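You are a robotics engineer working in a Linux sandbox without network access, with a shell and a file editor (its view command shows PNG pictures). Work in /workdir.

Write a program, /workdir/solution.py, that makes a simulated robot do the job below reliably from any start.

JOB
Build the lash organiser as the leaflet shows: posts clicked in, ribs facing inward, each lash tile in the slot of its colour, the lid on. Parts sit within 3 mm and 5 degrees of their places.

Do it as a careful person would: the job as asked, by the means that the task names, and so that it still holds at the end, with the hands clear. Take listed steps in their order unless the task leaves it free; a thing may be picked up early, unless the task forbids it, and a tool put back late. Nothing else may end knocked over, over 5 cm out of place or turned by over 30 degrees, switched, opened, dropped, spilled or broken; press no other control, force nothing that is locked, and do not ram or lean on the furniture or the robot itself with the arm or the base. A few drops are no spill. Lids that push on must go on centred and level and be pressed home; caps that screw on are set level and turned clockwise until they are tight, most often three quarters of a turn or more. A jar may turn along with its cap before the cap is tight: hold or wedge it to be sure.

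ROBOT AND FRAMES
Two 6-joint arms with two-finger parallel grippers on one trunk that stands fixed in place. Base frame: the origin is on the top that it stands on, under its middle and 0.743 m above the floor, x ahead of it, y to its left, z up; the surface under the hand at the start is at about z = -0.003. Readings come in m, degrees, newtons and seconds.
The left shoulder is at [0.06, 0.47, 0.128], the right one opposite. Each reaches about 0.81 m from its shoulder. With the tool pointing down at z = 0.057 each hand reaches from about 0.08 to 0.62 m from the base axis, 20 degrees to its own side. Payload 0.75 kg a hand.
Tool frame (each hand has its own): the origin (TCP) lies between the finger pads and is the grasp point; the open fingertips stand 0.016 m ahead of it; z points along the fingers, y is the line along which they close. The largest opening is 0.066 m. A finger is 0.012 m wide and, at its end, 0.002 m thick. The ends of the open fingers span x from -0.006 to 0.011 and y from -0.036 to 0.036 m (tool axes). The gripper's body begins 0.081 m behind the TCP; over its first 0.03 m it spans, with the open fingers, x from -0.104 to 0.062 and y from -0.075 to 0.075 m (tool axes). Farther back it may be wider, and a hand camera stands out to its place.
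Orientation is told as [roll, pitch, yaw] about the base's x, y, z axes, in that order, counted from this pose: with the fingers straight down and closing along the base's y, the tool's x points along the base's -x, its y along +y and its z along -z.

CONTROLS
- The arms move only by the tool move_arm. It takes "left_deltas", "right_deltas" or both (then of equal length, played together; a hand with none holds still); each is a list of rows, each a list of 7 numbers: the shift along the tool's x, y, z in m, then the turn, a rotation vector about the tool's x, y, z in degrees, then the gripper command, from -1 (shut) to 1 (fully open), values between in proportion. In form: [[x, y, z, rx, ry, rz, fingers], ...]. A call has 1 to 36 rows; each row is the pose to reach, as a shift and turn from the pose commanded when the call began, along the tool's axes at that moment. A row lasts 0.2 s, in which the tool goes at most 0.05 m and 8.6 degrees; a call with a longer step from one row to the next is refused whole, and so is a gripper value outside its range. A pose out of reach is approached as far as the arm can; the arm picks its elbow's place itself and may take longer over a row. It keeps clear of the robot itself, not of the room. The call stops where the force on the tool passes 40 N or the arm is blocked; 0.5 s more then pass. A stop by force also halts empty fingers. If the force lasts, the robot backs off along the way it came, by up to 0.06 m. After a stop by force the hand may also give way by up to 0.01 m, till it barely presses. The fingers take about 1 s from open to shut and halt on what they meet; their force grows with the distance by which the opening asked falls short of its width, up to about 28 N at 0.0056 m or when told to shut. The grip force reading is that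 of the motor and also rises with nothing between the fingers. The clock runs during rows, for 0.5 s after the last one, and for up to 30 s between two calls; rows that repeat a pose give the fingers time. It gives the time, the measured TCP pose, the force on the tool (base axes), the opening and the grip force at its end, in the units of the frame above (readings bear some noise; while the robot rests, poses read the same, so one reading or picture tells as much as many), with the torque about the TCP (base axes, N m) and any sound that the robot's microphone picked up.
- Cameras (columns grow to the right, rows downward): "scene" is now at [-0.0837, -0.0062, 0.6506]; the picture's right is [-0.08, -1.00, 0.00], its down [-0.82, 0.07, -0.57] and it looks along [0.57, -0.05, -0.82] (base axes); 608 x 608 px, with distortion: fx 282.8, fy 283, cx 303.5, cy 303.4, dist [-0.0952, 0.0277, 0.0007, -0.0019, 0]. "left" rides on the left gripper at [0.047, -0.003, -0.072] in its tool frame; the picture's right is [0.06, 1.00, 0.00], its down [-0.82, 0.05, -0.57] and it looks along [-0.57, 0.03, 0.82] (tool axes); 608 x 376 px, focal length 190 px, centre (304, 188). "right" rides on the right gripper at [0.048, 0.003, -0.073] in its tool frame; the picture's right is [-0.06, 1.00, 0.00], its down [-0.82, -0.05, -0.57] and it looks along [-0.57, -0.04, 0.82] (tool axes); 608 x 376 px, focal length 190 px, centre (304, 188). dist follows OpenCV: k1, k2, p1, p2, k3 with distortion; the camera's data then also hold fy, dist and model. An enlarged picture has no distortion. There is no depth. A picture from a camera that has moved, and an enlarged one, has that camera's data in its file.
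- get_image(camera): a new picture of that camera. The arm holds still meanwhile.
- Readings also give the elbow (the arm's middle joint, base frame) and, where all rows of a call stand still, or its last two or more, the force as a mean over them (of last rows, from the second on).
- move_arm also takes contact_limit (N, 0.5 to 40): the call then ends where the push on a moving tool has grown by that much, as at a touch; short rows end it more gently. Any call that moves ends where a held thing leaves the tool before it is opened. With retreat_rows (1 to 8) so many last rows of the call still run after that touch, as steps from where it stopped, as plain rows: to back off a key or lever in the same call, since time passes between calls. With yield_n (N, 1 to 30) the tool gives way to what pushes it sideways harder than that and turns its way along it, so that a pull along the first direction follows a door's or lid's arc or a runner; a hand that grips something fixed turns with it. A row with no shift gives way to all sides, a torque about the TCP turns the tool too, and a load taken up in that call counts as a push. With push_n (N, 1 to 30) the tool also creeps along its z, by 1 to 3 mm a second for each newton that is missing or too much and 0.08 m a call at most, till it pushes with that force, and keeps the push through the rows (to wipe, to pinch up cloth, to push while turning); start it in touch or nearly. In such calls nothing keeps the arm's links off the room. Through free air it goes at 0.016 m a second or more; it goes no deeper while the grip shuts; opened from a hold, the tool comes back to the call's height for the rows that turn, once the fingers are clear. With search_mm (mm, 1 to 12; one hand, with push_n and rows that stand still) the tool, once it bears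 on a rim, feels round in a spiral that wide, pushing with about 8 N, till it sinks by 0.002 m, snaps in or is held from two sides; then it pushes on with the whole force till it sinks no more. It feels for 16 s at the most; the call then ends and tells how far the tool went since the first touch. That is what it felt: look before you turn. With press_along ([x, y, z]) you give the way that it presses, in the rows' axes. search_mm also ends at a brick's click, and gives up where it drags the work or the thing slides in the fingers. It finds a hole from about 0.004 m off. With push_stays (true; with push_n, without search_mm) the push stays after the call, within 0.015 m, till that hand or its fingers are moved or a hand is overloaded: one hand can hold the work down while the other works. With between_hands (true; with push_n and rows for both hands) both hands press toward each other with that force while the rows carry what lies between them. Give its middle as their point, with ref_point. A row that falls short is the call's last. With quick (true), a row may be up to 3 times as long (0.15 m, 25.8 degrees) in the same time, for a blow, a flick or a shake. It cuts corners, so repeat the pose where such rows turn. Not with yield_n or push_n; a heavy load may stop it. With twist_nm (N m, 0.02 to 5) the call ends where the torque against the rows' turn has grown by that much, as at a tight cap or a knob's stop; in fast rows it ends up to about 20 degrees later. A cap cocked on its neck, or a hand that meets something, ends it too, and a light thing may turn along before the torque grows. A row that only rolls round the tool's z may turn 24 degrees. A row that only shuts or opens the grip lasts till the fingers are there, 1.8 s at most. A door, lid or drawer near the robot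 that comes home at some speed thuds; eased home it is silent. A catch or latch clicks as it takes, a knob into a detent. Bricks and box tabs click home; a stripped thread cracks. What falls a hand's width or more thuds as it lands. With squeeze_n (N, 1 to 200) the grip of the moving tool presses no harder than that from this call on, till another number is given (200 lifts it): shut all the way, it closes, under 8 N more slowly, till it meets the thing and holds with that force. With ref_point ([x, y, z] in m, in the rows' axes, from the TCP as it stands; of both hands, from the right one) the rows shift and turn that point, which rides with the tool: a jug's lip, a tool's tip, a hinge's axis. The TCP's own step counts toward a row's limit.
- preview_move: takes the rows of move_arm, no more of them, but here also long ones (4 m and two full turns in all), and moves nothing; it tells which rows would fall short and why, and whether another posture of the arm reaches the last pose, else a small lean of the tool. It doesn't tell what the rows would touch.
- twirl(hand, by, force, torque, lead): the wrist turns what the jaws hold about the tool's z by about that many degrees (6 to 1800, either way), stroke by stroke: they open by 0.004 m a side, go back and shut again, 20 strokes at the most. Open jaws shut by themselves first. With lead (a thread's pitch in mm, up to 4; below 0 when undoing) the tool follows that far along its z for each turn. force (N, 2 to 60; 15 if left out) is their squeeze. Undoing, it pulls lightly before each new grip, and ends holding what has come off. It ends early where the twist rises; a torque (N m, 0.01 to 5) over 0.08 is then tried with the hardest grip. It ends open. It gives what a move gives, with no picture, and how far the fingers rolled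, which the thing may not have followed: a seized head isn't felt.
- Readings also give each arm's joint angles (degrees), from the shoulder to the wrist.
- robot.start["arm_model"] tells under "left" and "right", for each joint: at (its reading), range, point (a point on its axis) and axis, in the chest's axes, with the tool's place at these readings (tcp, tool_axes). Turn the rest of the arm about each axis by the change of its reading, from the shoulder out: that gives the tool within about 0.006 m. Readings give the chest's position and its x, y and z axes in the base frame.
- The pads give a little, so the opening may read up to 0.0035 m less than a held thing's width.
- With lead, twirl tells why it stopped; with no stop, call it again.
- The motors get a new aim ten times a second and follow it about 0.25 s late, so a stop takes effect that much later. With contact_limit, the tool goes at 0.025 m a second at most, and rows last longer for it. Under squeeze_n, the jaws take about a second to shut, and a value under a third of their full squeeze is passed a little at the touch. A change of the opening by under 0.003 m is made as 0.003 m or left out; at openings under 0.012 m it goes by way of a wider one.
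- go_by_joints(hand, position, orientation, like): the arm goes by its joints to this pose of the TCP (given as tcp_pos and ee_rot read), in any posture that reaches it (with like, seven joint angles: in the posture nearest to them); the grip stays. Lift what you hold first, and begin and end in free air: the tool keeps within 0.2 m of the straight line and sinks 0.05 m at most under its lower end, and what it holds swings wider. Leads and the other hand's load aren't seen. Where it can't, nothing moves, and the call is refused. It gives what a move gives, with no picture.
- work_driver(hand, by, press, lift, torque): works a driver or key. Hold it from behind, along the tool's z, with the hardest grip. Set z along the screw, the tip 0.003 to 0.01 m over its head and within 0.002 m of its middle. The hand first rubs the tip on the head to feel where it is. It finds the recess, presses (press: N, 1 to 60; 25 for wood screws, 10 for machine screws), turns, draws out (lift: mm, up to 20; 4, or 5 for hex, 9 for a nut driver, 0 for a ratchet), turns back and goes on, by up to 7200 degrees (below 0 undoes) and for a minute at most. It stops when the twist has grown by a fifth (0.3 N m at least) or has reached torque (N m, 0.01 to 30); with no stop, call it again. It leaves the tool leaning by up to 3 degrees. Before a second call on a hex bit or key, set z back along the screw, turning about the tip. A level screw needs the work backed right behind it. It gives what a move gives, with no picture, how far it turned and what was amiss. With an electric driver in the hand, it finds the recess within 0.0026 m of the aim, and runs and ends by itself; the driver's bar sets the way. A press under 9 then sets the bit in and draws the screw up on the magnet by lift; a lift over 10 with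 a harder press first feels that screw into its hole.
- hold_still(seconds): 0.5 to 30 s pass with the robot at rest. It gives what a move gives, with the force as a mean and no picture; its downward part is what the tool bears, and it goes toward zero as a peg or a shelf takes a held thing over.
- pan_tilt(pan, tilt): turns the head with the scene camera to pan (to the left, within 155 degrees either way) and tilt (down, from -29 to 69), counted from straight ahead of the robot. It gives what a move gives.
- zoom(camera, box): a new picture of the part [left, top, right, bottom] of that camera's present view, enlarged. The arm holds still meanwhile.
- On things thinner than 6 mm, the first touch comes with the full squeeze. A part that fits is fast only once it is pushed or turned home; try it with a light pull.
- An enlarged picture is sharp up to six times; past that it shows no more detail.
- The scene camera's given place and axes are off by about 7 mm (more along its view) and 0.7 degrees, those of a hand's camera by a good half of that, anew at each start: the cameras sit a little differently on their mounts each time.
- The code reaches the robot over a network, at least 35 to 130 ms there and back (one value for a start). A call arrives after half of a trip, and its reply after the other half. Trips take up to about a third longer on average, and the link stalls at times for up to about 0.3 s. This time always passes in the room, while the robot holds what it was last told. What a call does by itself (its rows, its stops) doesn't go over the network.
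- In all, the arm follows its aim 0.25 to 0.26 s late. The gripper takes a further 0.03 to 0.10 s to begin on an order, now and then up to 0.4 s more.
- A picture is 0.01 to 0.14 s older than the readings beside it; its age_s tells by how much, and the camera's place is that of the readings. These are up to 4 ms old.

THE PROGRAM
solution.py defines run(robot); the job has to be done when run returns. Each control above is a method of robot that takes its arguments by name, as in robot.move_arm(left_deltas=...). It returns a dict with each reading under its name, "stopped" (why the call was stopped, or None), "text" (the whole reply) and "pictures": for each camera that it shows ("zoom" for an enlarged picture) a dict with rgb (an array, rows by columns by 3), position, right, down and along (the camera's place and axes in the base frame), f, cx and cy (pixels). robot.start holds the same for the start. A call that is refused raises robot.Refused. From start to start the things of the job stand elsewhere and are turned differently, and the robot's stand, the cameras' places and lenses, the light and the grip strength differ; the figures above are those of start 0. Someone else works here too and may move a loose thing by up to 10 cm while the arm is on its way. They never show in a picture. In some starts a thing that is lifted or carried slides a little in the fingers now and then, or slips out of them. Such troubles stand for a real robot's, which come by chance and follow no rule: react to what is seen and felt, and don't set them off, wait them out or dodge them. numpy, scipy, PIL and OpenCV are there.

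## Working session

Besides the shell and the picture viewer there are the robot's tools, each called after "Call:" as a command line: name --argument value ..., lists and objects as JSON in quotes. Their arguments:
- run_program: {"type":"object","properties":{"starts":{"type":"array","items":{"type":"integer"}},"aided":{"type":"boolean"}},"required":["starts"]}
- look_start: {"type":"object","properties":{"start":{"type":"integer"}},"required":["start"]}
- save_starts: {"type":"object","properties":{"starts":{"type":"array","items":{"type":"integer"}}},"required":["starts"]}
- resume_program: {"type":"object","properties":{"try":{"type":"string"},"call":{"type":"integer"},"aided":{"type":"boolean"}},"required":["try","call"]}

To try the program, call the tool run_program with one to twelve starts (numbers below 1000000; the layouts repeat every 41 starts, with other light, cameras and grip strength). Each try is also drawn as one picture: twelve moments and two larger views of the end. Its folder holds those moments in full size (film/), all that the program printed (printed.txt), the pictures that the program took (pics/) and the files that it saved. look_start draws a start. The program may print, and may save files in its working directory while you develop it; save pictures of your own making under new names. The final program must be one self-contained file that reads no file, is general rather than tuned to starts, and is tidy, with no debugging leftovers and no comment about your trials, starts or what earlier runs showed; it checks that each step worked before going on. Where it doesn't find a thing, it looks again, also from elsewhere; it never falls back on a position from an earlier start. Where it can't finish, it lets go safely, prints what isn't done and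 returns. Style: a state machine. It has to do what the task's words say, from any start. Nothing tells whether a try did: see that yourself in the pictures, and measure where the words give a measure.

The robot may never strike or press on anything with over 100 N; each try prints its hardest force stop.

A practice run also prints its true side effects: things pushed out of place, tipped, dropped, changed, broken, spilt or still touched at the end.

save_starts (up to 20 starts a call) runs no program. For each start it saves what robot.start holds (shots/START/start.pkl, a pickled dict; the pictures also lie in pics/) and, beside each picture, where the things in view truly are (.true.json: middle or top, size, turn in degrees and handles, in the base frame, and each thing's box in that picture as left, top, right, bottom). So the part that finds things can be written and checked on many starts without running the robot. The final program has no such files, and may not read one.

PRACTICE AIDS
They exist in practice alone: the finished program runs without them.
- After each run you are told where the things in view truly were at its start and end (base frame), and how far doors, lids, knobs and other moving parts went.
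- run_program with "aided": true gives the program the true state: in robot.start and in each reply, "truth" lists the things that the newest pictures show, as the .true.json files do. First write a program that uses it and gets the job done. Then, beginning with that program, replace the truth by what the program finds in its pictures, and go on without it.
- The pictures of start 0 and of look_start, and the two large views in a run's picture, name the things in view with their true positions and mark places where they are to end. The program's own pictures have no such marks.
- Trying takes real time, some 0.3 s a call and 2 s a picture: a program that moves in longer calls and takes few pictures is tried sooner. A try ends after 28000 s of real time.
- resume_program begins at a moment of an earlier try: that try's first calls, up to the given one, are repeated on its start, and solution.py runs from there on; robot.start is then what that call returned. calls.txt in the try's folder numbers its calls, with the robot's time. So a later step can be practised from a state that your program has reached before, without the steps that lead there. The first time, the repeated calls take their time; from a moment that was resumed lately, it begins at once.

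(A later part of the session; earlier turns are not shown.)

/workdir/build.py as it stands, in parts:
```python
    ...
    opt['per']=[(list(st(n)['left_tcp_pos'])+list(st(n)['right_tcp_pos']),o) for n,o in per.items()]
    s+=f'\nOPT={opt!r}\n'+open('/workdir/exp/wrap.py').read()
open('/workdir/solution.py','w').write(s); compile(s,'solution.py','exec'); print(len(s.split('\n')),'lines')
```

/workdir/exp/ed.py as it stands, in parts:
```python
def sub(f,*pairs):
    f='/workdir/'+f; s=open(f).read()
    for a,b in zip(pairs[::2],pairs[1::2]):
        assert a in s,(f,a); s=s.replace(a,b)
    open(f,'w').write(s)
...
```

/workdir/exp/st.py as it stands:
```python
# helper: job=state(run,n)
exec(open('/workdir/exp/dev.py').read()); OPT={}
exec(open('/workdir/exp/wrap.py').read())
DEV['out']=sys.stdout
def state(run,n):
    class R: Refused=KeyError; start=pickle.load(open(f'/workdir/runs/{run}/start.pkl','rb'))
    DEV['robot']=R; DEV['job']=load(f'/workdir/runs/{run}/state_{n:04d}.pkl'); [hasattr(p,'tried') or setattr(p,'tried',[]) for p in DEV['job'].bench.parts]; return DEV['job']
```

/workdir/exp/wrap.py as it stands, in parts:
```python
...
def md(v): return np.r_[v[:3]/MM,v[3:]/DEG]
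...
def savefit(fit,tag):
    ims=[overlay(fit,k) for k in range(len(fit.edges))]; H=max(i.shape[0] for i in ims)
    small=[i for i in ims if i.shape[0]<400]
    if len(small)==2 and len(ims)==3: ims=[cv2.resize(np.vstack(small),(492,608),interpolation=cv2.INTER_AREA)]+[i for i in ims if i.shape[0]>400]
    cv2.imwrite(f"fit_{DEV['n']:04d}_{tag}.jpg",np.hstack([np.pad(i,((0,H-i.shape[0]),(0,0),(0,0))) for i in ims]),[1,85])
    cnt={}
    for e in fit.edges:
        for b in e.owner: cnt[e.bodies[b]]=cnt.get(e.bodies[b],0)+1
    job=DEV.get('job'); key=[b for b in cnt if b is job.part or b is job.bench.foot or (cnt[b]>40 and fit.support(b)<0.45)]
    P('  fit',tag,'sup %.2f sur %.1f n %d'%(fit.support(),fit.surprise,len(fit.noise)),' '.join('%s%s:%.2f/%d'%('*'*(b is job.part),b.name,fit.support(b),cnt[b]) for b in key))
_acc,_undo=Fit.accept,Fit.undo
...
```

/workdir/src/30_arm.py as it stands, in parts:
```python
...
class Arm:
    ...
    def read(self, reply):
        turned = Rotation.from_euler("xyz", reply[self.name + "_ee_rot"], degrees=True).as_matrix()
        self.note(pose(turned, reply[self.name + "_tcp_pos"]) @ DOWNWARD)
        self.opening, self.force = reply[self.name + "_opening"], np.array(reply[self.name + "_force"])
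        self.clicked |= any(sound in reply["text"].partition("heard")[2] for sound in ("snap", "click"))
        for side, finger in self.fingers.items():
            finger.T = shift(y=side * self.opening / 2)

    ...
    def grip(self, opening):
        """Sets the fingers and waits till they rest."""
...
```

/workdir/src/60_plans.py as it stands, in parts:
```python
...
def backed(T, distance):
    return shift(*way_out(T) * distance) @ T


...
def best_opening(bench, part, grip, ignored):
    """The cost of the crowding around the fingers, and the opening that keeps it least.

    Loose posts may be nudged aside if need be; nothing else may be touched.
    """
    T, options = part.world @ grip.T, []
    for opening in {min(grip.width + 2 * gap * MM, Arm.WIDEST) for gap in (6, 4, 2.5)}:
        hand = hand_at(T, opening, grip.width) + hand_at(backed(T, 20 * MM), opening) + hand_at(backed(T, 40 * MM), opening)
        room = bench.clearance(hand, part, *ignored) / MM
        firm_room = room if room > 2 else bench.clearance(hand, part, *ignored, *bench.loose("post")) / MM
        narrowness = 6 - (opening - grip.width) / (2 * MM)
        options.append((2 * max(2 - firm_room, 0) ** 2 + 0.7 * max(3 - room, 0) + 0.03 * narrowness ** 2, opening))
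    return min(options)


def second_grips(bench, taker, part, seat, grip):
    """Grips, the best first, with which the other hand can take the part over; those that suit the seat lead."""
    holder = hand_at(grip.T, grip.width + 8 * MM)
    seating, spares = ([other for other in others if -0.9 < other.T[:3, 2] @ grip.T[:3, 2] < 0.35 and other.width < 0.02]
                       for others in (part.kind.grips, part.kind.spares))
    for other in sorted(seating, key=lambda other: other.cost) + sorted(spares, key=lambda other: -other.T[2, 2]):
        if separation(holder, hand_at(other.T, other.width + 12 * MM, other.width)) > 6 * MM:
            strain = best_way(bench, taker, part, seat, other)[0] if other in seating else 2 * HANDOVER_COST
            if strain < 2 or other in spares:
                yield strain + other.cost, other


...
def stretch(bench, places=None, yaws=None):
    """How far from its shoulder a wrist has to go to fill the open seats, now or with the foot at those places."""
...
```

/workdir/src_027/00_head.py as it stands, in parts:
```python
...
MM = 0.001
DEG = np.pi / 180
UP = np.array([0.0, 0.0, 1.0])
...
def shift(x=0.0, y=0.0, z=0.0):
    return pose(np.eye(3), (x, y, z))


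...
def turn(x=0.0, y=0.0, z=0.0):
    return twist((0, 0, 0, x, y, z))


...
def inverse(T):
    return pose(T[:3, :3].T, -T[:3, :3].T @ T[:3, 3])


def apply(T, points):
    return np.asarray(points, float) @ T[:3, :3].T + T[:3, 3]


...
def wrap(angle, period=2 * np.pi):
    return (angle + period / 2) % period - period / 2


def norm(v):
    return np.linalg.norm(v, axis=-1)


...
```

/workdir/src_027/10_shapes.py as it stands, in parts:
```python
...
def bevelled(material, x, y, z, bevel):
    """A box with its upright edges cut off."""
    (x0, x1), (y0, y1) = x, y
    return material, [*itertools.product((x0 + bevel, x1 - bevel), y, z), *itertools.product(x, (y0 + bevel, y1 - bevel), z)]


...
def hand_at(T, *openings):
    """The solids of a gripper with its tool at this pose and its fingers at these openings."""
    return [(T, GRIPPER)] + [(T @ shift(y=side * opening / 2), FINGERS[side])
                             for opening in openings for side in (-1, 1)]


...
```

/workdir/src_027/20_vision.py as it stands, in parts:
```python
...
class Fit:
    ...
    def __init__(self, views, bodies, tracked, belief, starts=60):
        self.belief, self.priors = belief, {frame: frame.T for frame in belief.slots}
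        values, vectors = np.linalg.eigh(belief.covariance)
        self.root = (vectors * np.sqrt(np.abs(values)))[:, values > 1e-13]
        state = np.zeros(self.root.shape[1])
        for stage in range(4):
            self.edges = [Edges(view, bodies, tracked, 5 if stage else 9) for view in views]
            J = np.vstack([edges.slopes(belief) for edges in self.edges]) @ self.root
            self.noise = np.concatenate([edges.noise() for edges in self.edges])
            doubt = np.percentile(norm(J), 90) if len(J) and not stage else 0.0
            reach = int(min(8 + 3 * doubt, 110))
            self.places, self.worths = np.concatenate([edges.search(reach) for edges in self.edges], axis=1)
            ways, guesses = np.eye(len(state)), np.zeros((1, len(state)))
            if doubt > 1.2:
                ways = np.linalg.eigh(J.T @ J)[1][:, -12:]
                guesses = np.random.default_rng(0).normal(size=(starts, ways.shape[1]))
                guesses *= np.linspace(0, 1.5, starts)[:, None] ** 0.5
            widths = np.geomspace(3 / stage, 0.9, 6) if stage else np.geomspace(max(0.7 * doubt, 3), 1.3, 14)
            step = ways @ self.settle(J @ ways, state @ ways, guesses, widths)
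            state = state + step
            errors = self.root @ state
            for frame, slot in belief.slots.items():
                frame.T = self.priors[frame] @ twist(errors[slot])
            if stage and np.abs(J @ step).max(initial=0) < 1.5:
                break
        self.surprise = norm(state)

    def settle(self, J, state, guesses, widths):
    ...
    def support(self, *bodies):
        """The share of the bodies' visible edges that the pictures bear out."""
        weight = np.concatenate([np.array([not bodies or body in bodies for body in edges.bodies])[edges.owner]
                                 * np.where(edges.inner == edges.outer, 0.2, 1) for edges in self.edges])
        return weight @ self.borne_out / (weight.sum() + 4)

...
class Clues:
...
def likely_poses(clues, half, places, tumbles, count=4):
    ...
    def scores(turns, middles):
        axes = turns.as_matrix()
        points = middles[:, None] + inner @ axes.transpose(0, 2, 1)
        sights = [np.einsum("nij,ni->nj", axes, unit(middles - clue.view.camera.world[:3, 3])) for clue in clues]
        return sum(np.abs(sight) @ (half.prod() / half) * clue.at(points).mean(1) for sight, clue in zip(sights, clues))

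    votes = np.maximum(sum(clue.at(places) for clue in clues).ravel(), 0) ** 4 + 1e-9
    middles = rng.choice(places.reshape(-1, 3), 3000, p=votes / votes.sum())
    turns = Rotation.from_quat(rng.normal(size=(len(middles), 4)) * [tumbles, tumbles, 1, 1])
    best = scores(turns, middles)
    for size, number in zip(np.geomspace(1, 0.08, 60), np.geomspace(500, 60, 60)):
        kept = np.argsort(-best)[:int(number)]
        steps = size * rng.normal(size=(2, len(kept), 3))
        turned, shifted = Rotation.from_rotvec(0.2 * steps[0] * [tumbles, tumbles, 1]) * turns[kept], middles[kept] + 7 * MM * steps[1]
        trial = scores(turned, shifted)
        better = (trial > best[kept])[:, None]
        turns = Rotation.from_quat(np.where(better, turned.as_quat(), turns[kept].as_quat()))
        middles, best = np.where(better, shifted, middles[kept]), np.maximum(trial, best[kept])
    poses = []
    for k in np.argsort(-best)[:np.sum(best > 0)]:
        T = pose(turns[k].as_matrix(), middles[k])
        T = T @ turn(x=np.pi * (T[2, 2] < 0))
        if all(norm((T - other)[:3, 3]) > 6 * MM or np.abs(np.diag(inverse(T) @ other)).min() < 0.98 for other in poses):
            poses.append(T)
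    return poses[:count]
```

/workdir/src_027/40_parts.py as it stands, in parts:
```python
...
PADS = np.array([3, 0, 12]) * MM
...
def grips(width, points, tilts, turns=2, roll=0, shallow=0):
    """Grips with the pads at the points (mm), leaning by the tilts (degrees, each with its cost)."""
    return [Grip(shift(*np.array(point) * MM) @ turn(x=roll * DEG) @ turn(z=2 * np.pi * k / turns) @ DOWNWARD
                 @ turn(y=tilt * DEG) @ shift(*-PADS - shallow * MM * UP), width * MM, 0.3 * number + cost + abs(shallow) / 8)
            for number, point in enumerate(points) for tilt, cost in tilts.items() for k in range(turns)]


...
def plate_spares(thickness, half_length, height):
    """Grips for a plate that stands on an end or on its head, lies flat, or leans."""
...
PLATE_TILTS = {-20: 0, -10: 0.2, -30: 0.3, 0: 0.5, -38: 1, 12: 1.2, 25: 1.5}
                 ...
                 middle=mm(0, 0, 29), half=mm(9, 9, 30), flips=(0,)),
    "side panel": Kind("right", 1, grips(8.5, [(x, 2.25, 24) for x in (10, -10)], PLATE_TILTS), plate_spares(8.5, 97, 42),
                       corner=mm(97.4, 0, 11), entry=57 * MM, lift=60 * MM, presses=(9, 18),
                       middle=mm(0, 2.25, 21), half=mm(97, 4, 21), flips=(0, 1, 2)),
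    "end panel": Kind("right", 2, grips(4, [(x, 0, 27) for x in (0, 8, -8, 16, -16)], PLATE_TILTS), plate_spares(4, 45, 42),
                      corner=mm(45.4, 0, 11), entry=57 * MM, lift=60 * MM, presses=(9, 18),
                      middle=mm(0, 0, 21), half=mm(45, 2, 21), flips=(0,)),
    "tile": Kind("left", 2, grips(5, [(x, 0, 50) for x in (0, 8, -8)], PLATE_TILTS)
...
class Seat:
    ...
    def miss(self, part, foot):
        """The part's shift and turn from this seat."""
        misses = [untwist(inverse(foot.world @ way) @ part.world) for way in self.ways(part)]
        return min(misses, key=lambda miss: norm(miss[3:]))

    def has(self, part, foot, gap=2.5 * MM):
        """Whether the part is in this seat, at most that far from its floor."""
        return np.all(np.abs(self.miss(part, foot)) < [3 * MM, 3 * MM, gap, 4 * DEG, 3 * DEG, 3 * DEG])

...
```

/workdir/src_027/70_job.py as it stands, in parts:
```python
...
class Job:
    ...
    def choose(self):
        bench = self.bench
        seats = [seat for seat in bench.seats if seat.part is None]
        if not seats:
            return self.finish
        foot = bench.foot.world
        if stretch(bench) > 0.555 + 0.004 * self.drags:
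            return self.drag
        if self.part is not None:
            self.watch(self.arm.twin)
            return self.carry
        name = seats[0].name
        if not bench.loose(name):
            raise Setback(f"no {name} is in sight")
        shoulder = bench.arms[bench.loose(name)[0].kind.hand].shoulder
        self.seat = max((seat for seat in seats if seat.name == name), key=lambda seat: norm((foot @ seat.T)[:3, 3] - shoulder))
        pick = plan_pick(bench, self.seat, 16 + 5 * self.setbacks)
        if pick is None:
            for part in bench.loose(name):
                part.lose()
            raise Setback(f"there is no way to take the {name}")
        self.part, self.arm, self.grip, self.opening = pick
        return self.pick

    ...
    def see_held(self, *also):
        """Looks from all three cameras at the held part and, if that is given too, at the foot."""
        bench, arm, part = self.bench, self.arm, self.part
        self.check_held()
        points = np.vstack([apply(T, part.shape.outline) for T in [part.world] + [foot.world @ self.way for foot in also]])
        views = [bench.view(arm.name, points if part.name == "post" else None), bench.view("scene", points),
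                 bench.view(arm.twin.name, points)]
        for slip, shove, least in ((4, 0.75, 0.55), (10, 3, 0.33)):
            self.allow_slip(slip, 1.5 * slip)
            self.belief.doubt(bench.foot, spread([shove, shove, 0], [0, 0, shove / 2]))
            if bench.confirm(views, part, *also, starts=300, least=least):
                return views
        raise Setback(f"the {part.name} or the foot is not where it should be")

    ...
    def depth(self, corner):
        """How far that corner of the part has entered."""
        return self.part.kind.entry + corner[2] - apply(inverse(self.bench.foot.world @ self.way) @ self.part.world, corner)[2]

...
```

```bash
cd /workdir/v && cat > ../exp/endchk.py <<'E'
exec(open('/workdir/exp/st.py').read())
for d in sorted(glob.glob('/workdir/runs/02[037]_*')):
    run=os.path.basename(d); S=sorted(glob.glob(d+'/state_*'))
    if not S: continue
    j=state(run,int(S[-1][-8:-4])); b=j.bench
    if any(s.part is None for s in b.seats): continue
    M=np.array([np.abs(md(s.miss(s.part,b.foot))) for s in b.seats])
    print(run,M.max(0),[s.name for s in b.seats if not s.has(s.part,b.foot)])
E
python3 ../exp/endchk.py
```

```text
020_start133 [1.54 1.17 0.68 1.11 0.16 0.76] []
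020_start51 [1.47 0.97 0.53 0.86 0.18 0.79] []
020_start85 [1.45 1.58 0.72 0.94 0.21 0.41] []
020_start90 [1.54 1.07 0.82 0.74 0.32 0.3 ] []
020_start92 [1.41 1.55 0.43 0.95 0.2  0.48] []
020_start93 [1.54 0.73 0.89 0.62 0.21 0.46] []
020_start94 [1.53 0.93 0.84 1.4  0.19 0.72] []
020_start96 [1.72 1.13 0.54 0.76 0.25 0.37] []
020_start97 [1.24 0.94 0.49 1.07 0.12 0.28] []
020_start98 [1.47 0.7  0.48 0.8  0.2  0.73] []
020_start99 [0.93 1.05 0.65 0.56 0.47 0.34] []
023_start125 [1.39 1.38 0.81 1.22 0.17 0.59] []
023_start126 [1.1  0.73 0.65 0.8  0.25 0.88] []
023_start127 [1.28 1.12 0.62 0.66 0.52 0.68] []
023_start134 [1.72 0.81 0.59 1.06 0.23 0.61] []
023_start135 [1.55 0.88 0.49 1.03 0.19 0.39] []
023_start138 [1.48 1.03 0.65 1.17 0.15 0.57] []
023_start140 [1.5  0.9  0.76 0.85 0.25 0.37] []
023_start141 [1.41 1.35 0.74 0.81 0.24 0.43] []
027_start164 [1.79 0.91 0.62 0.72 0.24 0.48] []
027_start165 [1.54 1.1  0.72 1.17 0.17 0.87] []
027_start166 [1.64 1.4  0.49 1.26 0.13 0.26] []
027_start167 [1.44 1.36 0.69 0.87 0.13 0.4 ] []
027_start168 [1.61 0.89 0.59 1.02 0.22 0.56] []
027_start169 [1.48 0.97 0.38 0.85 0.27 0.23] []
027_start170 [1.28 1.43 0.8  1.   0.21 0.8 ] []
027_start171 [1.9  0.88 0.48 0.76 0.49 0.5 ] []
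027_start172 [1.48 0.88 0.79 0.96 0.32 0.74] []
027_start173 [1.44 1.33 0.46 0.91 0.25 0.54] []
027_start174 [1.47 1.46 0.61 0.86 0.17 0.46] []
027_start175 [1.47 0.86 0.72 0.94 0.12 0.56] []
```

```bash
cd /workdir && python3 - <<'E'
exec(open('/workdir/exp/ed.py').read())
sub('src/10_shapes.py','''    return material, [*itertools.product((x0 + bevel, x1 - bevel), y, z), *itertools.product(x, (y0 + bevel, y1 - bevel), z)]''',
'''    return material, [*itertools.product((x0 + bevel, x1 - bevel), y, z),
                      *itertools.product(x, (y0 + bevel, y1 - bevel), z)]''')
sub('src/20_vision.py','''        turned, shifted = Rotation.from_rotvec(0.2 * steps[0] * [tumbles, tumbles, 1]) * turns[kept], middles[kept] + 7 * MM * steps[1]
        trial = scores(turned, shifted)
        better = (trial > best[kept])[:, None]''','''        turned = Rotation.from_rotvec(0.2 * steps[0] * [tumbles, tumbles, 1]) * turns[kept]
        shifted = middles[kept] + 7 * MM * steps[1]
        score = scores(turned, shifted)
        better = (score > best[kept])[:, None]''','np.maximum(trial, best[kept])','np.maximum(score, best[kept])',
'''        if all(norm((T - other)[:3, 3]) > 6 * MM or np.abs(np.diag(inverse(T) @ other)).min() < 0.98 for other in poses):''',
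'''        if all(norm((T - other)[:3, 3]) > 6 * MM or np.abs(np.diag(inverse(T) @ other)).min() < 0.98
               for other in poses):''',
'''        self.surprise = norm(state)
''','')
sub('exp/wrap.py',"'sup %.2f sur %.1f n %d'%(fit.support(),fit.surprise,len(fit.noise))","'sup %.2f n %d'%(fit.support(),len(fit.noise))")
sub('src/40_parts.py','''                 @ turn(y=tilt * DEG) @ shift(*-PADS - shallow * MM * UP), width * MM, 0.3 * number + cost + abs(shallow) / 8)''',
'''                 @ turn(y=tilt * DEG) @ shift(*-PADS - shallow * MM * UP),
                 width * MM, 0.3 * number + cost + abs(shallow) / 8)''',
'''grips(8.5, [(x, 2.25, 24) for x in (10, -10)], PLATE_TILTS), plate_spares(8.5, 97, 42),
''','''grips(8.5, [(x, 2.25, 24) for x in (10, -10)], PLATE_TILTS),
                       plate_spares(8.5, 97, 42),
''',
'''grips(4, [(x, 0, 27) for x in (0, 8, -8, 16, -16)], PLATE_TILTS), plate_spares(4, 45, 42),
''','''grips(4, [(x, 0, 27) for x in (0, 8, -8, 16, -16)], PLATE_TILTS),
                      plate_spares(4, 45, 42),
''')
sub('src/60_plans.py','''        hand = hand_at(T, opening, grip.width) + hand_at(backed(T, 20 * MM), opening) + hand_at(backed(T, 40 * MM), opening)''',
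'''        hand = hand_at(T, opening, grip.width)
        hand += hand_at(backed(T, 20 * MM), opening) + hand_at(backed(T, 40 * MM), opening)''',
'''    seating, spares = ([other for other in others if -0.9 < other.T[:3, 2] @ grip.T[:3, 2] < 0.35 and other.width < 0.02]
''','''    seating, spares = ([other for other in others
                        if -0.9 < other.T[:3, 2] @ grip.T[:3, 2] < 0.35 and other.width < 20 * MM]
''')
sub('src/70_job.py','''        self.seat = max((seat for seat in seats if seat.name == name), key=lambda seat: norm((foot @ seat.T)[:3, 3] - shoulder))''',
'''        self.seat = max((seat for seat in seats if seat.name == name),
                        key=lambda seat: norm((bench.foot.world @ seat.T)[:3, 3] - shoulder))''',
'''        foot = bench.foot.world
        if stretch(bench) > 0.555''','''        if stretch(bench) > 0.555''',
'''        points = np.vstack([apply(T, part.shape.outline) for T in [part.world] + [foot.world @ self.way for foot in also]])''',
'''        poses = [part.world] + [foot.world @ self.way for foot in also]
        points = np.vstack([apply(T, part.shape.outline) for T in poses])''',
'''        return self.part.kind.entry + corner[2] - apply(inverse(self.bench.foot.world @ self.way) @ self.part.world, corner)[2]''',
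'''        off_seat = inverse(self.bench.foot.world @ self.way) @ self.part.world
        return self.part.kind.entry + corner[2] - apply(off_seat, corner)[2]''')
E
awk 'length>120{print FILENAME":"FNR": "length": "$0}' src/*.py; python3 build.py calls=1900
```

```text
2116 lines
```

Call:
run_program --starts '[169,170,176,177,178,179,180,181,182,183,214,223]' --aided true

```text
start 169: the program ran to its end; ended at 1650 s after 995 calls; force stops 0; side effects: none; picture: runs/028_start169/film.png
truly, at the start (base frame, m): organiser foot middle [0.316, -0.078, 0.003], turned 17.0 degrees; ribbed side panel middle [0.308, -0.367, 0.017], turned -95.0 degrees; end panel middle [0.217, -0.417, 0.017], turned -95.0 degrees; ribbed side panel middle [0.265, -0.363, 0.017], turned -95.0 degrees; end panel middle [0.228, -0.301, 0.017], turned -95.0 degrees; white lash tile middle [0.394, 0.227, 0.028], turned -2.0 degrees; yellow lash tile middle [0.392, 0.155, 0.028], turned -2.0 degrees; orange lash tile middle [0.396, 0.299, 0.028], turned -2.0 degrees; red lash tile middle [0.392, 0.131, 0.028], turned -2.0 degrees; pink lash tile middle [0.395, 0.251, 0.028], turned -2.0 degrees; purple lash tile middle [0.397, 0.323, 0.028], turned -2.0 degrees; blue lash tile middle [0.393, 0.179, 0.028], turned -2.0 degrees; teal lash tile middle [0.396, 0.275, 0.028], turned -2.0 degrees; green lash tile middle [0.394, 0.203, 0.028], turned -2.0 degrees; organiser lid middle [0.398, -0.376, 0.014], turned -95.0 degrees; corner post middle [0.088, 0.125, -0.001], turned -74.0 degrees
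truly, at the end (base frame, m): organiser foot middle [0.316, -0.078, 0.003], turned 17.0 degrees; ribbed side panel middle [0.299, -0.027, 0.027], turned -163.0 degrees; end panel middle [0.217, -0.104, 0.027], turned -73.0 degrees; ribbed side panel middle [0.328, -0.119, 0.027], turned 17.0 degrees; end panel middle [0.412, -0.043, 0.027], turned 107.0 degrees; white lash tile middle [0.237, -0.096, 0.038], turned -73.0 degrees; yellow lash tile middle [0.257, -0.091, 0.038], turned -73.0 degrees; orange lash tile middle [0.275, -0.085, 0.038], turned -73.0 degrees; red lash tile middle [0.295, -0.08, 0.038], turned -73.0 degrees; pink lash tile middle [0.314, -0.073, 0.038], turned -73.0 degrees; purple lash tile middle [0.333, -0.067, 0.038], turned -73.0 degrees; blue lash tile middle [0.351, -0.06, 0.038], turned 107.0 degrees; teal lash tile middle [0.37, -0.056, 0.038], turned -73.0 degrees; green lash tile middle [0.39, -0.05, 0.038], turned -73.0 degrees; organiser lid middle [0.314, -0.073, 0.083], turned 17.0 degrees; corner post middle [0.426, -0.091, 0.041], turned -163.0 degrees
pick: the post is not where it was
carry: the side panel has slipped out
The organiser is built.
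seated 18 calls 995 real 2385

start 170: the program ran to its end; ended at 1432 s after 854 calls; force stops 0; side effects: none; picture: runs/028_start170/film.png
truly, at the start (base frame, m): organiser foot middle [0.276, -0.064, 0.005], turned 166.0 degrees; ribbed side panel middle [0.302, -0.353, 0.019], turned -91.0 degrees; end panel middle [0.215, -0.409, 0.019], turned -91.0 degrees; ribbed side panel middle [0.258, -0.352, 0.019], turned -91.0 degrees; end panel middle [0.217, -0.293, 0.019], turned -91.0 degrees; white lash tile middle [0.368, 0.237, 0.03], turned -1.0 degrees; yellow lash tile middle [0.367, 0.165, 0.03], turned -1.0 degrees; orange lash tile middle [0.368, 0.309, 0.03], turned -1.0 degrees; red lash tile middle [0.367, 0.141, 0.03], turned -1.0 degrees; pink lash tile middle [0.368, 0.261, 0.03], turned -1.0 degrees; purple lash tile middle [0.369, 0.333, 0.03], turned -1.0 degrees; blue lash tile middle [0.367, 0.189, 0.03], turned -1.0 degrees; teal lash tile middle [0.368, 0.285, 0.03], turned -1.0 degrees; green lash tile middle [0.367, 0.213, 0.03], turned -1.0 degrees; organiser lid middle [0.392, -0.354, 0.016], turned -91.0 degrees; corner post middle [0.153, 0.125, 0.001], turned 72.0 degrees
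truly, at the end (base frame, m): organiser foot middle [0.29, -0.041, 0.005], turned -179.0 degrees; ribbed side panel middle [0.289, 0.002, 0.029], turned -179.0 degrees; end panel middle [0.188, -0.049, 0.029], turned 91.0 degrees; ribbed side panel middle [0.291, -0.094, 0.029], turned 1.0 degrees; end panel middle [0.392, -0.045, 0.029], turned 91.0 degrees; white lash tile middle [0.37, -0.043, 0.04], turned 91.0 degrees; yellow lash tile middle [0.35, -0.044, 0.04], turned 91.0 degrees; orange lash tile middle [0.33, -0.044, 0.04], turned -89.0 degrees; red lash tile middle [0.31, -0.044, 0.04], turned 91.0 degrees; pink lash tile middle [0.29, -0.046, 0.04], turned -89.0 degrees; purple lash tile middle [0.27, -0.046, 0.04], turned -89.0 degrees; blue lash tile middle [0.249, -0.046, 0.04], turned 91.0 degrees; teal lash tile middle [0.23, -0.046, 0.04], turned -89.0 degrees; green lash tile middle [0.209, -0.047, 0.04], turned 91.0 degrees; organiser lid middle [0.289, -0.046, 0.085], turned 1.0 degrees; corner post middle [0.393, -0.094, 0.042], turned 91.0 degrees
The organiser is built.
seated 18 calls 854 real 2109

start 176: the program ran to its end; ended at 1171 s after 739 calls; force stops 0; side effects: none; picture: runs/028_start176/film.png
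truly, at the start (base frame, m): organiser foot middle [0.336, -0.035, 0.01], turned -99.0 degrees; ribbed side panel middle [0.348, -0.356, 0.024], turned -91.0 degrees; end panel middle [0.261, -0.412, 0.024], turned -91.0 degrees; ribbed side panel middle [0.304, -0.355, 0.024], turned -91.0 degrees; end panel middle [0.262, -0.296, 0.024], turned -91.0 degrees; white lash tile middle [0.396, 0.257, 0.035], turned 2.0 degrees; yellow lash tile middle [0.398, 0.185, 0.035], turned 2.0 degrees; orange lash tile middle [0.394, 0.328, 0.035], turned 2.0 degrees; red lash tile middle [0.399, 0.161, 0.035], turned 2.0 degrees; pink lash tile middle [0.395, 0.28, 0.035], turned 2.0 degrees; purple lash tile middle [0.393, 0.352, 0.035], turned 2.0 degrees; blue lash tile middle [0.398, 0.209, 0.035], turned 2.0 degrees; teal lash tile middle [0.395, 0.304, 0.035], turned 2.0 degrees; green lash tile middle [0.397, 0.233, 0.035], turned 2.0 degrees; organiser lid middle [0.438, -0.357, 0.021], turned -91.0 degrees; corner post middle [0.279, 0.149, 0.012], turned -12.0 degrees
truly, at the end (base frame, m): organiser foot middle [0.252, -0.042, 0.01], turned -146.0 degrees; ribbed side panel middle [0.228, -0.007, 0.034], turned -146.0 degrees; end panel middle [0.171, -0.104, 0.034], turned -56.0 degrees; ribbed side panel middle [0.282, -0.086, 0.034], turned 34.0 degrees; end panel middle [0.34, 0.011, 0.034], turned 124.0 degrees; white lash tile middle [0.321, 0.0, 0.045], turned -56.0 degrees; yellow lash tile middle [0.304, -0.012, 0.045], turned 124.0 degrees; orange lash tile middle [0.288, -0.024, 0.045], turned -56.0 degrees; red lash tile middle [0.272, -0.035, 0.045], turned 124.0 degrees; pink lash tile middle [0.255, -0.046, 0.045], turned -56.0 degrees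; purple lash tile middle [0.239, -0.059, 0.045], turned -56.0 degrees; blue lash tile middle [0.222, -0.07, 0.045], turned 124.0 degrees; teal lash tile middle [0.206, -0.081, 0.045], turned -56.0 degrees; green lash tile middle [0.188, -0.092, 0.045], turned -56.0 degrees; organiser lid middle [0.255, -0.046, 0.09], turned 34.0 degrees; corner post middle [0.311, 0.052, 0.048], turned 34.0 degrees
The organiser is built.
seated 18 calls 739 real 1752

start 177: the program ran to its end; ended at 1086 s after 730 calls; force stops 0; side effects: none; picture: runs/028_start177/film.png
truly, at the start (base frame, m): organiser foot middle [0.328, -0.007, 0.003], turned 24.0 degrees; ribbed side panel middle [0.335, -0.295, 0.017], turned -95.0 degrees; end panel middle [0.244, -0.345, 0.017], turned -95.0 degrees; ribbed side panel middle [0.291, -0.291, 0.017], turned -95.0 degrees; end panel middle [0.254, -0.229, 0.017], turned -95.0 degrees; white lash tile middle [0.452, 0.279, 0.028], turned -5.0 degrees; yellow lash tile middle [0.445, 0.207, 0.028], turned -5.0 degrees; orange lash tile middle [0.458, 0.351, 0.028], turned -5.0 degrees; red lash tile middle [0.443, 0.183, 0.028], turned -5.0 degrees; pink lash tile middle [0.454, 0.303, 0.028], turned -5.0 degrees; purple lash tile middle [0.46, 0.374, 0.028], turned -5.0 degrees; blue lash tile middle [0.447, 0.231, 0.028], turned -5.0 degrees; teal lash tile middle [0.456, 0.327, 0.028], turned -5.0 degrees; green lash tile middle [0.449, 0.255, 0.028], turned -5.0 degrees; organiser lid middle [0.424, -0.303, 0.014], turned -95.0 degrees; corner post middle [0.303, 0.342, 0.005], turned 14.0 degrees
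truly, at the end (base frame, m): organiser foot middle [0.285, -0.028, 0.003], turned 10.0 degrees; ribbed side panel middle [0.276, 0.025, 0.027], turned -170.0 degrees; end panel middle [0.384, -0.006, 0.027], turned 100.0 degrees; ribbed side panel middle [0.292, -0.07, 0.027], turned 10.0 degrees; end panel middle [0.184, -0.04, 0.027], turned -80.0 degrees; white lash tile middle [0.206, -0.036, 0.038], turned -80.0 degrees; yellow lash tile middle [0.225, -0.032, 0.038], turned -80.0 degrees; orange lash tile middle [0.245, -0.03, 0.038], turned -80.0 degrees; red lash tile middle [0.265, -0.025, 0.038], turned -80.0 degrees; pink lash tile middle [0.284, -0.022, 0.038], turned -80.0 degrees; purple lash tile middle [0.304, -0.019, 0.038], turned -80.0 degrees; blue lash tile middle [0.324, -0.015, 0.038], turned -80.0 degrees; teal lash tile middle [0.344, -0.011, 0.038], turned -80.0 degrees; green lash tile middle [0.363, -0.008, 0.038], turned -80.0 degrees; organiser lid middle [0.285, -0.022, 0.083], turned 10.0 degrees; corner post middle [0.192, -0.09, 0.041], turned -80.0 degrees
The organiser is built.
seated 18 calls 730 real 1681

start 178: the program ran to its end; ended at 1210 s after 790 calls; force stops 0; side effects: none; picture: runs/028_start178/film.png
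truly, at the start (base frame, m): organiser foot middle [0.295, 0.008, 0.011], turned 14.0 degrees; ribbed side panel middle [0.308, -0.297, 0.025], turned -88.0 degrees; end panel middle [0.224, -0.358, 0.025], turned -88.0 degrees; ribbed side panel middle [0.264, -0.299, 0.025], turned -88.0 degrees; end panel middle [0.219, -0.243, 0.025], turned -88.0 degrees; white lash tile middle [0.345, 0.304, 0.036], turned 3.0 degrees; yellow lash tile middle [0.349, 0.232, 0.036], turned 3.0 degrees; orange lash tile middle [0.341, 0.376, 0.036], turned 3.0 degrees; red lash tile middle [0.35, 0.208, 0.036], turned 3.0 degrees; pink lash tile middle [0.344, 0.328, 0.036], turned 3.0 degrees; purple lash tile middle [0.34, 0.4, 0.036], turned 3.0 degrees; blue lash tile middle [0.348, 0.256, 0.036], turned 3.0 degrees; teal lash tile middle [0.343, 0.352, 0.036], turned 3.0 degrees; green lash tile middle [0.346, 0.28, 0.036], turned 3.0 degrees; organiser lid middle [0.398, -0.293, 0.022], turned -88.0 degrees; corner post middle [0.004, 0.21, 0.007], turned -111.0 degrees
truly, at the end (base frame, m): organiser foot middle [0.296, -0.001, 0.011], turned 11.0 degrees; ribbed side panel middle [0.285, 0.051, 0.035], turned -169.0 degrees; end panel middle [0.394, 0.023, 0.035], turned 101.0 degrees; ribbed side panel middle [0.305, -0.043, 0.035], turned 11.0 degrees; end panel middle [0.195, -0.016, 0.035], turned -79.0 degrees; white lash tile middle [0.216, -0.011, 0.046], turned -78.0 degrees; yellow lash tile middle [0.236, -0.007, 0.046], turned 102.0 degrees; orange lash tile middle [0.255, -0.002, 0.046], turned -78.0 degrees; red lash tile middle [0.274, 0.001, 0.046], turned 102.0 degrees; pink lash tile middle [0.294, 0.005, 0.046], turned -78.0 degrees; purple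 lash tile middle [0.314, 0.009, 0.046], turned -78.0 degrees; blue lash tile middle [0.333, 0.013, 0.046], turned 102.0 degrees; teal lash tile middle [0.353, 0.017, 0.046], turned -78.0 degrees; green lash tile middle [0.374, 0.02, 0.046], turned -78.0 degrees; organiser lid middle [0.295, 0.005, 0.091], turned 11.0 degrees; corner post middle [0.185, 0.033, 0.049], turned -168.0 degrees
The organiser is built.
seated 18 calls 790 real 1826

start 179: the program ran to its end; ended at 1216 s after 759 calls; force stops 0; side effects: none; picture: runs/028_start179/film.png
truly, at the start (base frame, m): organiser foot middle [0.295, -0.04, 0.005], turned 156.0 degrees; ribbed side panel middle [0.33, -0.325, 0.019], turned -86.0 degrees; end panel middle [0.248, -0.389, 0.019], turned -86.0 degrees; ribbed side panel middle [0.286, -0.329, 0.019], turned -86.0 degrees; end panel middle [0.24, -0.274, 0.019], turned -86.0 degrees; white lash tile middle [0.351, 0.248, 0.03], turned 5.0 degrees; yellow lash tile middle [0.357, 0.176, 0.03], turned 5.0 degrees; orange lash tile middle [0.345, 0.319, 0.03], turned 5.0 degrees; red lash tile middle [0.358, 0.152, 0.03], turned 5.0 degrees; pink lash tile middle [0.349, 0.271, 0.03], turned 5.0 degrees; purple lash tile middle [0.343, 0.343, 0.03], turned 5.0 degrees; blue lash tile middle [0.355, 0.2, 0.03], turned 5.0 degrees; teal lash tile middle [0.347, 0.295, 0.03], turned 5.0 degrees; green lash tile middle [0.353, 0.224, 0.03], turned 5.0 degrees; organiser lid middle [0.419, -0.319, 0.016], turned -86.0 degrees; corner post middle [0.189, 0.191, 0.007], turned 30.0 degrees
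truly, at the end (base frame, m): organiser foot middle [0.258, -0.043, 0.005], turned 176.0 degrees; ribbed side panel middle [0.262, 0.001, 0.029], turned 176.0 degrees; end panel middle [0.155, -0.041, 0.029], turned 86.0 degrees; ribbed side panel middle [0.254, -0.096, 0.029], turned -4.0 degrees; end panel middle [0.359, -0.055, 0.029], turned 86.0 degrees; white lash tile middle [0.337, -0.052, 0.04], turned 86.0 degrees; yellow lash tile middle [0.317, -0.051, 0.04], turned 86.0 degrees; orange lash tile middle [0.297, -0.05, 0.04], turned -94.0 degrees; red lash tile middle [0.277, -0.048, 0.04], turned -94.0 degrees; pink lash tile middle [0.257, -0.047, 0.04], turned 86.0 degrees; purple lash tile middle [0.238, -0.045, 0.04], turned -94.0 degrees; blue lash tile middle [0.218, -0.043, 0.04], turned 86.0 degrees; teal lash tile middle [0.198, -0.045, 0.04], turned -94.0 degrees; green lash tile middle [0.178, -0.042, 0.04], turned 86.0 degrees; organiser lid middle [0.257, -0.047, 0.085], turned 176.0 degrees; corner post middle [0.152, -0.09, 0.042], turned -3.0 degrees
pick: the red tile is not where it was
The organiser is built.
seated 18 calls 759 real 1826

start 180: the program ran to its end; ended at 1174 s after 770 calls; force stops 0; side effects: none; picture: runs/028_start180/film.png
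truly, at the start (base frame, m): organiser foot middle [0.274, 0.001, 0.004], turned -104.0 degrees; ribbed side panel middle [0.31, -0.291, 0.018], turned -89.0 degrees; end panel middle [0.224, -0.35, 0.018], turned -89.0 degrees; ribbed side panel middle [0.266, -0.292, 0.018], turned -89.0 degrees; end panel middle [0.223, -0.234, 0.018], turned -89.0 degrees; white lash tile middle [0.372, 0.289, 0.029], turned 1.0 degrees; yellow lash tile middle [0.372, 0.217, 0.029], turned 1.0 degrees; orange lash tile middle [0.371, 0.361, 0.029], turned 1.0 degrees; red lash tile middle [0.373, 0.193, 0.029], turned 1.0 degrees; pink lash tile middle [0.371, 0.313, 0.029], turned 1.0 degrees; purple lash tile middle [0.371, 0.385, 0.029], turned 1.0 degrees; blue lash tile middle [0.372, 0.241, 0.029], turned 1.0 degrees; teal lash tile middle [0.371, 0.337, 0.029], turned 1.0 degrees; green lash tile middle [0.372, 0.265, 0.029], turned 1.0 degrees; organiser lid middle [0.4, -0.291, 0.015], turned -89.0 degrees; corner post middle [0.07, 0.247, 0.0], turned 118.0 degrees
truly, at the end (base frame, m): organiser foot middle [0.253, 0.012, 0.004], turned -163.0 degrees; ribbed side panel middle [0.24, 0.053, 0.028], turned -163.0 degrees; end panel middle [0.352, 0.037, 0.028], turned 107.0 degrees; ribbed side panel middle [0.268, -0.038, 0.028], turned 17.0 degrees; end panel middle [0.157, -0.023, 0.028], turned -73.0 degrees; white lash tile middle [0.331, 0.031, 0.039], turned -73.0 degrees; yellow lash tile middle [0.312, 0.025, 0.039], turned 107.0 degrees; orange lash tile middle [0.293, 0.019, 0.039], turned -73.0 degrees; red lash tile middle [0.274, 0.013, 0.039], turned 107.0 degrees; pink lash tile middle [0.254, 0.007, 0.039], turned -73.0 degrees; purple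 lash tile middle [0.235, 0.001, 0.039], turned -73.0 degrees; blue lash tile middle [0.216, -0.004, 0.039], turned -73.0 degrees; teal lash tile middle [0.197, -0.011, 0.039], turned -73.0 degrees; green lash tile middle [0.179, -0.016, 0.039], turned -73.0 degrees; organiser lid middle [0.254, 0.008, 0.084], turned 17.0 degrees; corner post middle [0.172, -0.07, 0.041], turned 17.0 degrees
The organiser is built.
seated 18 calls 770 real 1790

start 181: the program ran to its end; ended at 1375 s after 870 calls; force stops 0; side effects: none; picture: runs/028_start181/film.png
truly, at the start (base frame, m): organiser foot middle [0.346, -0.068, 0.007], turned 9.0 degrees; ribbed side panel middle [0.316, -0.393, 0.021], turned -94.0 degrees; end panel middle [0.226, -0.444, 0.021], turned -94.0 degrees; ribbed side panel middle [0.272, -0.389, 0.021], turned -94.0 degrees; end panel middle [0.234, -0.328, 0.021], turned -94.0 degrees; white lash tile middle [0.431, 0.217, 0.032], turned -7.0 degrees; yellow lash tile middle [0.422, 0.146, 0.032], turned -7.0 degrees; orange lash tile middle [0.439, 0.289, 0.032], turned -7.0 degrees; red lash tile middle [0.419, 0.122, 0.032], turned -7.0 degrees; pink lash tile middle [0.434, 0.241, 0.032], turned -7.0 degrees; purple lash tile middle [0.442, 0.313, 0.032], turned -7.0 degrees; blue lash tile middle [0.425, 0.17, 0.032], turned -7.0 degrees; teal lash tile middle [0.437, 0.265, 0.032], turned -7.0 degrees; green lash tile middle [0.428, 0.194, 0.032], turned -7.0 degrees; organiser lid middle [0.405, -0.399, 0.018], turned -94.0 degrees; corner post middle [0.198, 0.165, 0.003], turned 48.0 degrees
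truly, at the end (base frame, m): organiser foot middle [0.321, -0.049, 0.007], turned 9.0 degrees; ribbed side panel middle [0.311, 0.004, 0.031], turned -171.0 degrees; end panel middle [0.219, -0.06, 0.031], turned 99.0 degrees; ribbed side panel middle [0.327, -0.092, 0.031], turned 9.0 degrees; end panel middle [0.42, -0.028, 0.031], turned 99.0 degrees; white lash tile middle [0.24, -0.056, 0.042], turned -81.0 degrees; yellow lash tile middle [0.26, -0.053, 0.042], turned -81.0 degrees; orange lash tile middle [0.28, -0.049, 0.042], turned -81.0 degrees; red lash tile middle [0.299, -0.047, 0.042], turned -81.0 degrees; pink lash tile middle [0.319, -0.044, 0.042], turned -81.0 degrees; purple lash tile middle [0.339, -0.041, 0.042], turned -81.0 degrees; blue lash tile middle [0.359, -0.037, 0.042], turned -81.0 degrees; teal lash tile middle [0.378, -0.033, 0.042], turned -81.0 degrees; green lash tile middle [0.398, -0.031, 0.042], turned -80.0 degrees; organiser lid middle [0.32, -0.043, 0.087], turned -171.0 degrees; corner post middle [0.227, -0.11, 0.045], turned -81.0 degrees
carry: the lid has slipped out
The organiser is built.
seated 18 calls 870 real 2032

start 182: the program ran to its end; ended at 1205 s after 796 calls; force stops 0; side effects: none; picture: runs/028_start182/film.png
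truly, at the start (base frame, m): organiser foot middle [0.344, -0.039, 0.008], turned 167.0 degrees; ribbed side panel middle [0.352, -0.343, 0.022], turned -88.0 degrees; end panel middle [0.268, -0.404, 0.022], turned -88.0 degrees; ribbed side panel middle [0.308, -0.345, 0.022], turned -88.0 degrees; end panel middle [0.264, -0.288, 0.022], turned -88.0 degrees; white lash tile middle [0.397, 0.252, 0.033], turned 2.0 degrees; yellow lash tile middle [0.399, 0.18, 0.033], turned 2.0 degrees; orange lash tile middle [0.394, 0.324, 0.033], turned 2.0 degrees; red lash tile middle [0.4, 0.156, 0.033], turned 2.0 degrees; pink lash tile middle [0.396, 0.276, 0.033], turned 2.0 degrees; purple lash tile middle [0.393, 0.348, 0.033], turned 2.0 degrees; blue lash tile middle [0.398, 0.204, 0.033], turned 2.0 degrees; teal lash tile middle [0.395, 0.3, 0.033], turned 2.0 degrees; green lash tile middle [0.398, 0.228, 0.033], turned 2.0 degrees; organiser lid middle [0.442, -0.34, 0.019], turned -88.0 degrees; corner post middle [0.222, 0.258, 0.035], turned 45.0 degrees
truly, at the end (base frame, m): organiser foot middle [0.301, -0.016, 0.008], turned -179.0 degrees; ribbed side panel middle [0.301, 0.027, 0.032], turned -179.0 degrees; end panel middle [0.2, -0.023, 0.032], turned 91.0 degrees; ribbed side panel middle [0.303, -0.069, 0.032], turned 1.0 degrees; end panel middle [0.404, -0.019, 0.032], turned 91.0 degrees; white lash tile middle [0.381, -0.02, 0.043], turned -89.0 degrees; yellow lash tile middle [0.361, -0.02, 0.043], turned -89.0 degrees; orange lash tile middle [0.342, -0.022, 0.043], turned -89.0 degrees; red lash tile middle [0.321, -0.021, 0.043], turned -89.0 degrees; pink lash tile middle [0.302, -0.022, 0.043], turned -89.0 degrees; purple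 lash tile middle [0.281, -0.022, 0.043], turned -89.0 degrees; blue lash tile middle [0.262, -0.021, 0.043], turned 91.0 degrees; teal lash tile middle [0.242, -0.023, 0.043], turned -89.0 degrees; green lash tile middle [0.223, -0.023, 0.043], turned -89.0 degrees; organiser lid middle [0.301, -0.021, 0.088], turned 1.0 degrees; corner post middle [0.404, -0.069, 0.046], turned -89.0 degrees
The organiser is built.
seated 18 calls 796 real 1804

start 183: the program ran to its end; ended at 1371 s after 850 calls; force stops 0; side effects: none; picture: runs/028_start183/film.png
truly, at the start (base frame, m): organiser foot middle [0.326, 0.014, 0.01], turned -169.0 degrees; ribbed side panel middle [0.378, -0.3, 0.024], turned -86.0 degrees; end panel middle [0.296, -0.364, 0.024], turned -86.0 degrees; ribbed side panel middle [0.334, -0.303, 0.024], turned -86.0 degrees; end panel middle [0.288, -0.248, 0.024], turned -86.0 degrees; white lash tile middle [0.406, 0.283, 0.035], turned 4.0 degrees; yellow lash tile middle [0.411, 0.211, 0.035], turned 4.0 degrees; orange lash tile middle [0.401, 0.355, 0.035], turned 4.0 degrees; red lash tile middle [0.412, 0.187, 0.035], turned 4.0 degrees; pink lash tile middle [0.404, 0.307, 0.035], turned 4.0 degrees; purple lash tile middle [0.4, 0.379, 0.035], turned 4.0 degrees; blue lash tile middle [0.409, 0.235, 0.035], turned 4.0 degrees; teal lash tile middle [0.403, 0.331, 0.035], turned 4.0 degrees; green lash tile middle [0.408, 0.259, 0.035], turned 4.0 degrees; organiser lid middle [0.467, -0.294, 0.021], turned -86.0 degrees; corner post middle [0.203, 0.386, 0.006], turned -10.0 degrees
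truly, at the end (base frame, m): organiser foot middle [0.302, -0.007, 0.01], turned -167.0 degrees; ribbed side panel middle [0.292, 0.035, 0.034], turned -167.0 degrees; end panel middle [0.204, -0.036, 0.034], turned 104.0 degrees; ribbed side panel middle [0.315, -0.059, 0.034], turned 13.0 degrees; end panel middle [0.402, 0.012, 0.034], turned 103.0 degrees; white lash tile middle [0.381, 0.006, 0.045], turned -77.0 degrees; yellow lash tile middle [0.362, 0.002, 0.045], turned -77.0 degrees; orange lash tile middle [0.342, -0.003, 0.045], turned -77.0 degrees; red lash tile middle [0.323, -0.007, 0.045], turned -76.0 degrees; pink lash tile middle [0.303, -0.012, 0.045], turned -77.0 degrees; purple lash tile middle [0.283, -0.017, 0.045], turned -76.0 degrees; blue lash tile middle [0.264, -0.022, 0.045], turned -76.0 degrees; teal lash tile middle [0.245, -0.028, 0.045], turned -76.0 degrees; green lash tile middle [0.225, -0.031, 0.045], turned -76.0 degrees; organiser lid middle [0.303, -0.012, 0.09], turned 13.0 degrees; corner post middle [0.391, 0.06, 0.048], turned -166.0 degrees
pick: the post is not where it was
The organiser is built.
seated 18 calls 850 real 2004

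start 214: the program ran to its end; ended at 1241 s after 781 calls; force stops 0; side effects: none; picture: runs/028_start214/film.png
truly, at the start (base frame, m): organiser foot middle [0.329, -0.031, 0.008], turned 26.0 degrees; ribbed side panel middle [0.336, -0.342, 0.022], turned -92.0 degrees; end panel middle [0.248, -0.397, 0.022], turned -92.0 degrees; ribbed side panel middle [0.292, -0.34, 0.022], turned -92.0 degrees; end panel middle [0.252, -0.281, 0.022], turned -92.0 degrees; white lash tile middle [0.426, 0.235, 0.033], turned -2.0 degrees; yellow lash tile middle [0.423, 0.163, 0.033], turned -2.0 degrees; orange lash tile middle [0.429, 0.307, 0.033], turned -2.0 degrees; red lash tile middle [0.422, 0.139, 0.033], turned -2.0 degrees; pink lash tile middle [0.427, 0.259, 0.033], turned -2.0 degrees; purple lash tile middle [0.43, 0.331, 0.033], turned -2.0 degrees; blue lash tile middle [0.424, 0.187, 0.033], turned -2.0 degrees; teal lash tile middle [0.428, 0.283, 0.033], turned -2.0 degrees; green lash tile middle [0.425, 0.211, 0.033], turned -2.0 degrees; organiser lid middle [0.426, -0.346, 0.019], turned -92.0 degrees; corner post middle [0.19, 0.206, 0.004], turned -178.0 degrees
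truly, at the end (base frame, m): organiser foot middle [0.299, -0.03, 0.008], turned 10.0 degrees; ribbed side panel middle [0.289, 0.022, 0.032], turned -170.0 degrees; end panel middle [0.197, -0.043, 0.032], turned 100.0 degrees; ribbed side panel middle [0.306, -0.072, 0.032], turned 10.0 degrees; end panel middle [0.398, -0.008, 0.032], turned 100.0 degrees; white lash tile middle [0.219, -0.039, 0.043], turned -80.0 degrees; yellow lash tile middle [0.239, -0.036, 0.043], turned -80.0 degrees; orange lash tile middle [0.258, -0.031, 0.043], turned -80.0 degrees; red lash tile middle [0.278, -0.028, 0.043], turned -80.0 degrees; pink lash tile middle [0.297, -0.025, 0.043], turned -80.0 degrees; purple lash tile middle [0.317, -0.02, 0.043], turned -80.0 degrees; blue lash tile middle [0.337, -0.017, 0.043], turned -80.0 degrees; teal lash tile middle [0.356, -0.014, 0.043], turned -80.0 degrees; green lash tile middle [0.376, -0.011, 0.043], turned -80.0 degrees; organiser lid middle [0.297, -0.026, 0.088], turned 10.0 degrees; corner post middle [0.206, -0.092, 0.046], turned -80.0 degrees
The organiser is built.
seated 18 calls 781 real 1885

start 223: the program ran to its end; ended at 1259 s after 804 calls; force stops 0; side effects: none; picture: runs/028_start223/film.png
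truly, at the start (base frame, m): organiser foot middle [0.344, -0.039, 0.005], turned 167.0 degrees; ribbed side panel middle [0.352, -0.343, 0.019], turned -88.0 degrees; end panel middle [0.268, -0.404, 0.019], turned -88.0 degrees; ribbed side panel middle [0.308, -0.345, 0.019], turned -88.0 degrees; end panel middle [0.264, -0.288, 0.019], turned -88.0 degrees; white lash tile middle [0.397, 0.252, 0.03], turned 2.0 degrees; yellow lash tile middle [0.399, 0.18, 0.03], turned 2.0 degrees; orange lash tile middle [0.394, 0.324, 0.03], turned 2.0 degrees; red lash tile middle [0.4, 0.156, 0.03], turned 2.0 degrees; pink lash tile middle [0.396, 0.276, 0.03], turned 2.0 degrees; purple lash tile middle [0.393, 0.348, 0.03], turned 2.0 degrees; blue lash tile middle [0.398, 0.204, 0.03], turned 2.0 degrees; teal lash tile middle [0.395, 0.3, 0.03], turned 2.0 degrees; green lash tile middle [0.398, 0.228, 0.03], turned 2.0 degrees; organiser lid middle [0.442, -0.34, 0.016], turned -88.0 degrees; corner post middle [0.222, 0.258, 0.032], turned 45.0 degrees
truly, at the end (base frame, m): organiser foot middle [0.243, -0.058, 0.005], turned 174.0 degrees; ribbed side panel middle [0.237, -0.11, 0.029], turned -6.0 degrees; end panel middle [0.14, -0.052, 0.029], turned 84.0 degrees; ribbed side panel middle [0.247, -0.015, 0.029], turned 174.0 degrees; end panel middle [0.343, -0.074, 0.029], turned 84.0 degrees; white lash tile middle [0.322, -0.071, 0.04], turned 84.0 degrees; yellow lash tile middle [0.302, -0.068, 0.04], turned -96.0 degrees; orange lash tile middle [0.282, -0.068, 0.04], turned -96.0 degrees; red lash tile middle [0.262, -0.065, 0.04], turned -96.0 degrees; pink lash tile middle [0.242, -0.061, 0.04], turned -96.0 degrees; purple lash tile middle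 [0.223, -0.061, 0.04], turned -96.0 degrees; blue lash tile middle [0.203, -0.058, 0.04], turned 84.0 degrees; teal lash tile middle [0.183, -0.056, 0.04], turned -96.0 degrees; green lash tile middle [0.162, -0.055, 0.04], turned -96.0 degrees; organiser lid middle [0.242, -0.063, 0.085], turned 174.0 degrees; corner post middle [0.338, -0.123, 0.043], turned -97.0 degrees
drag: the foot is not where it was
The organiser is built.
seated 18 calls 804 real 1825
```

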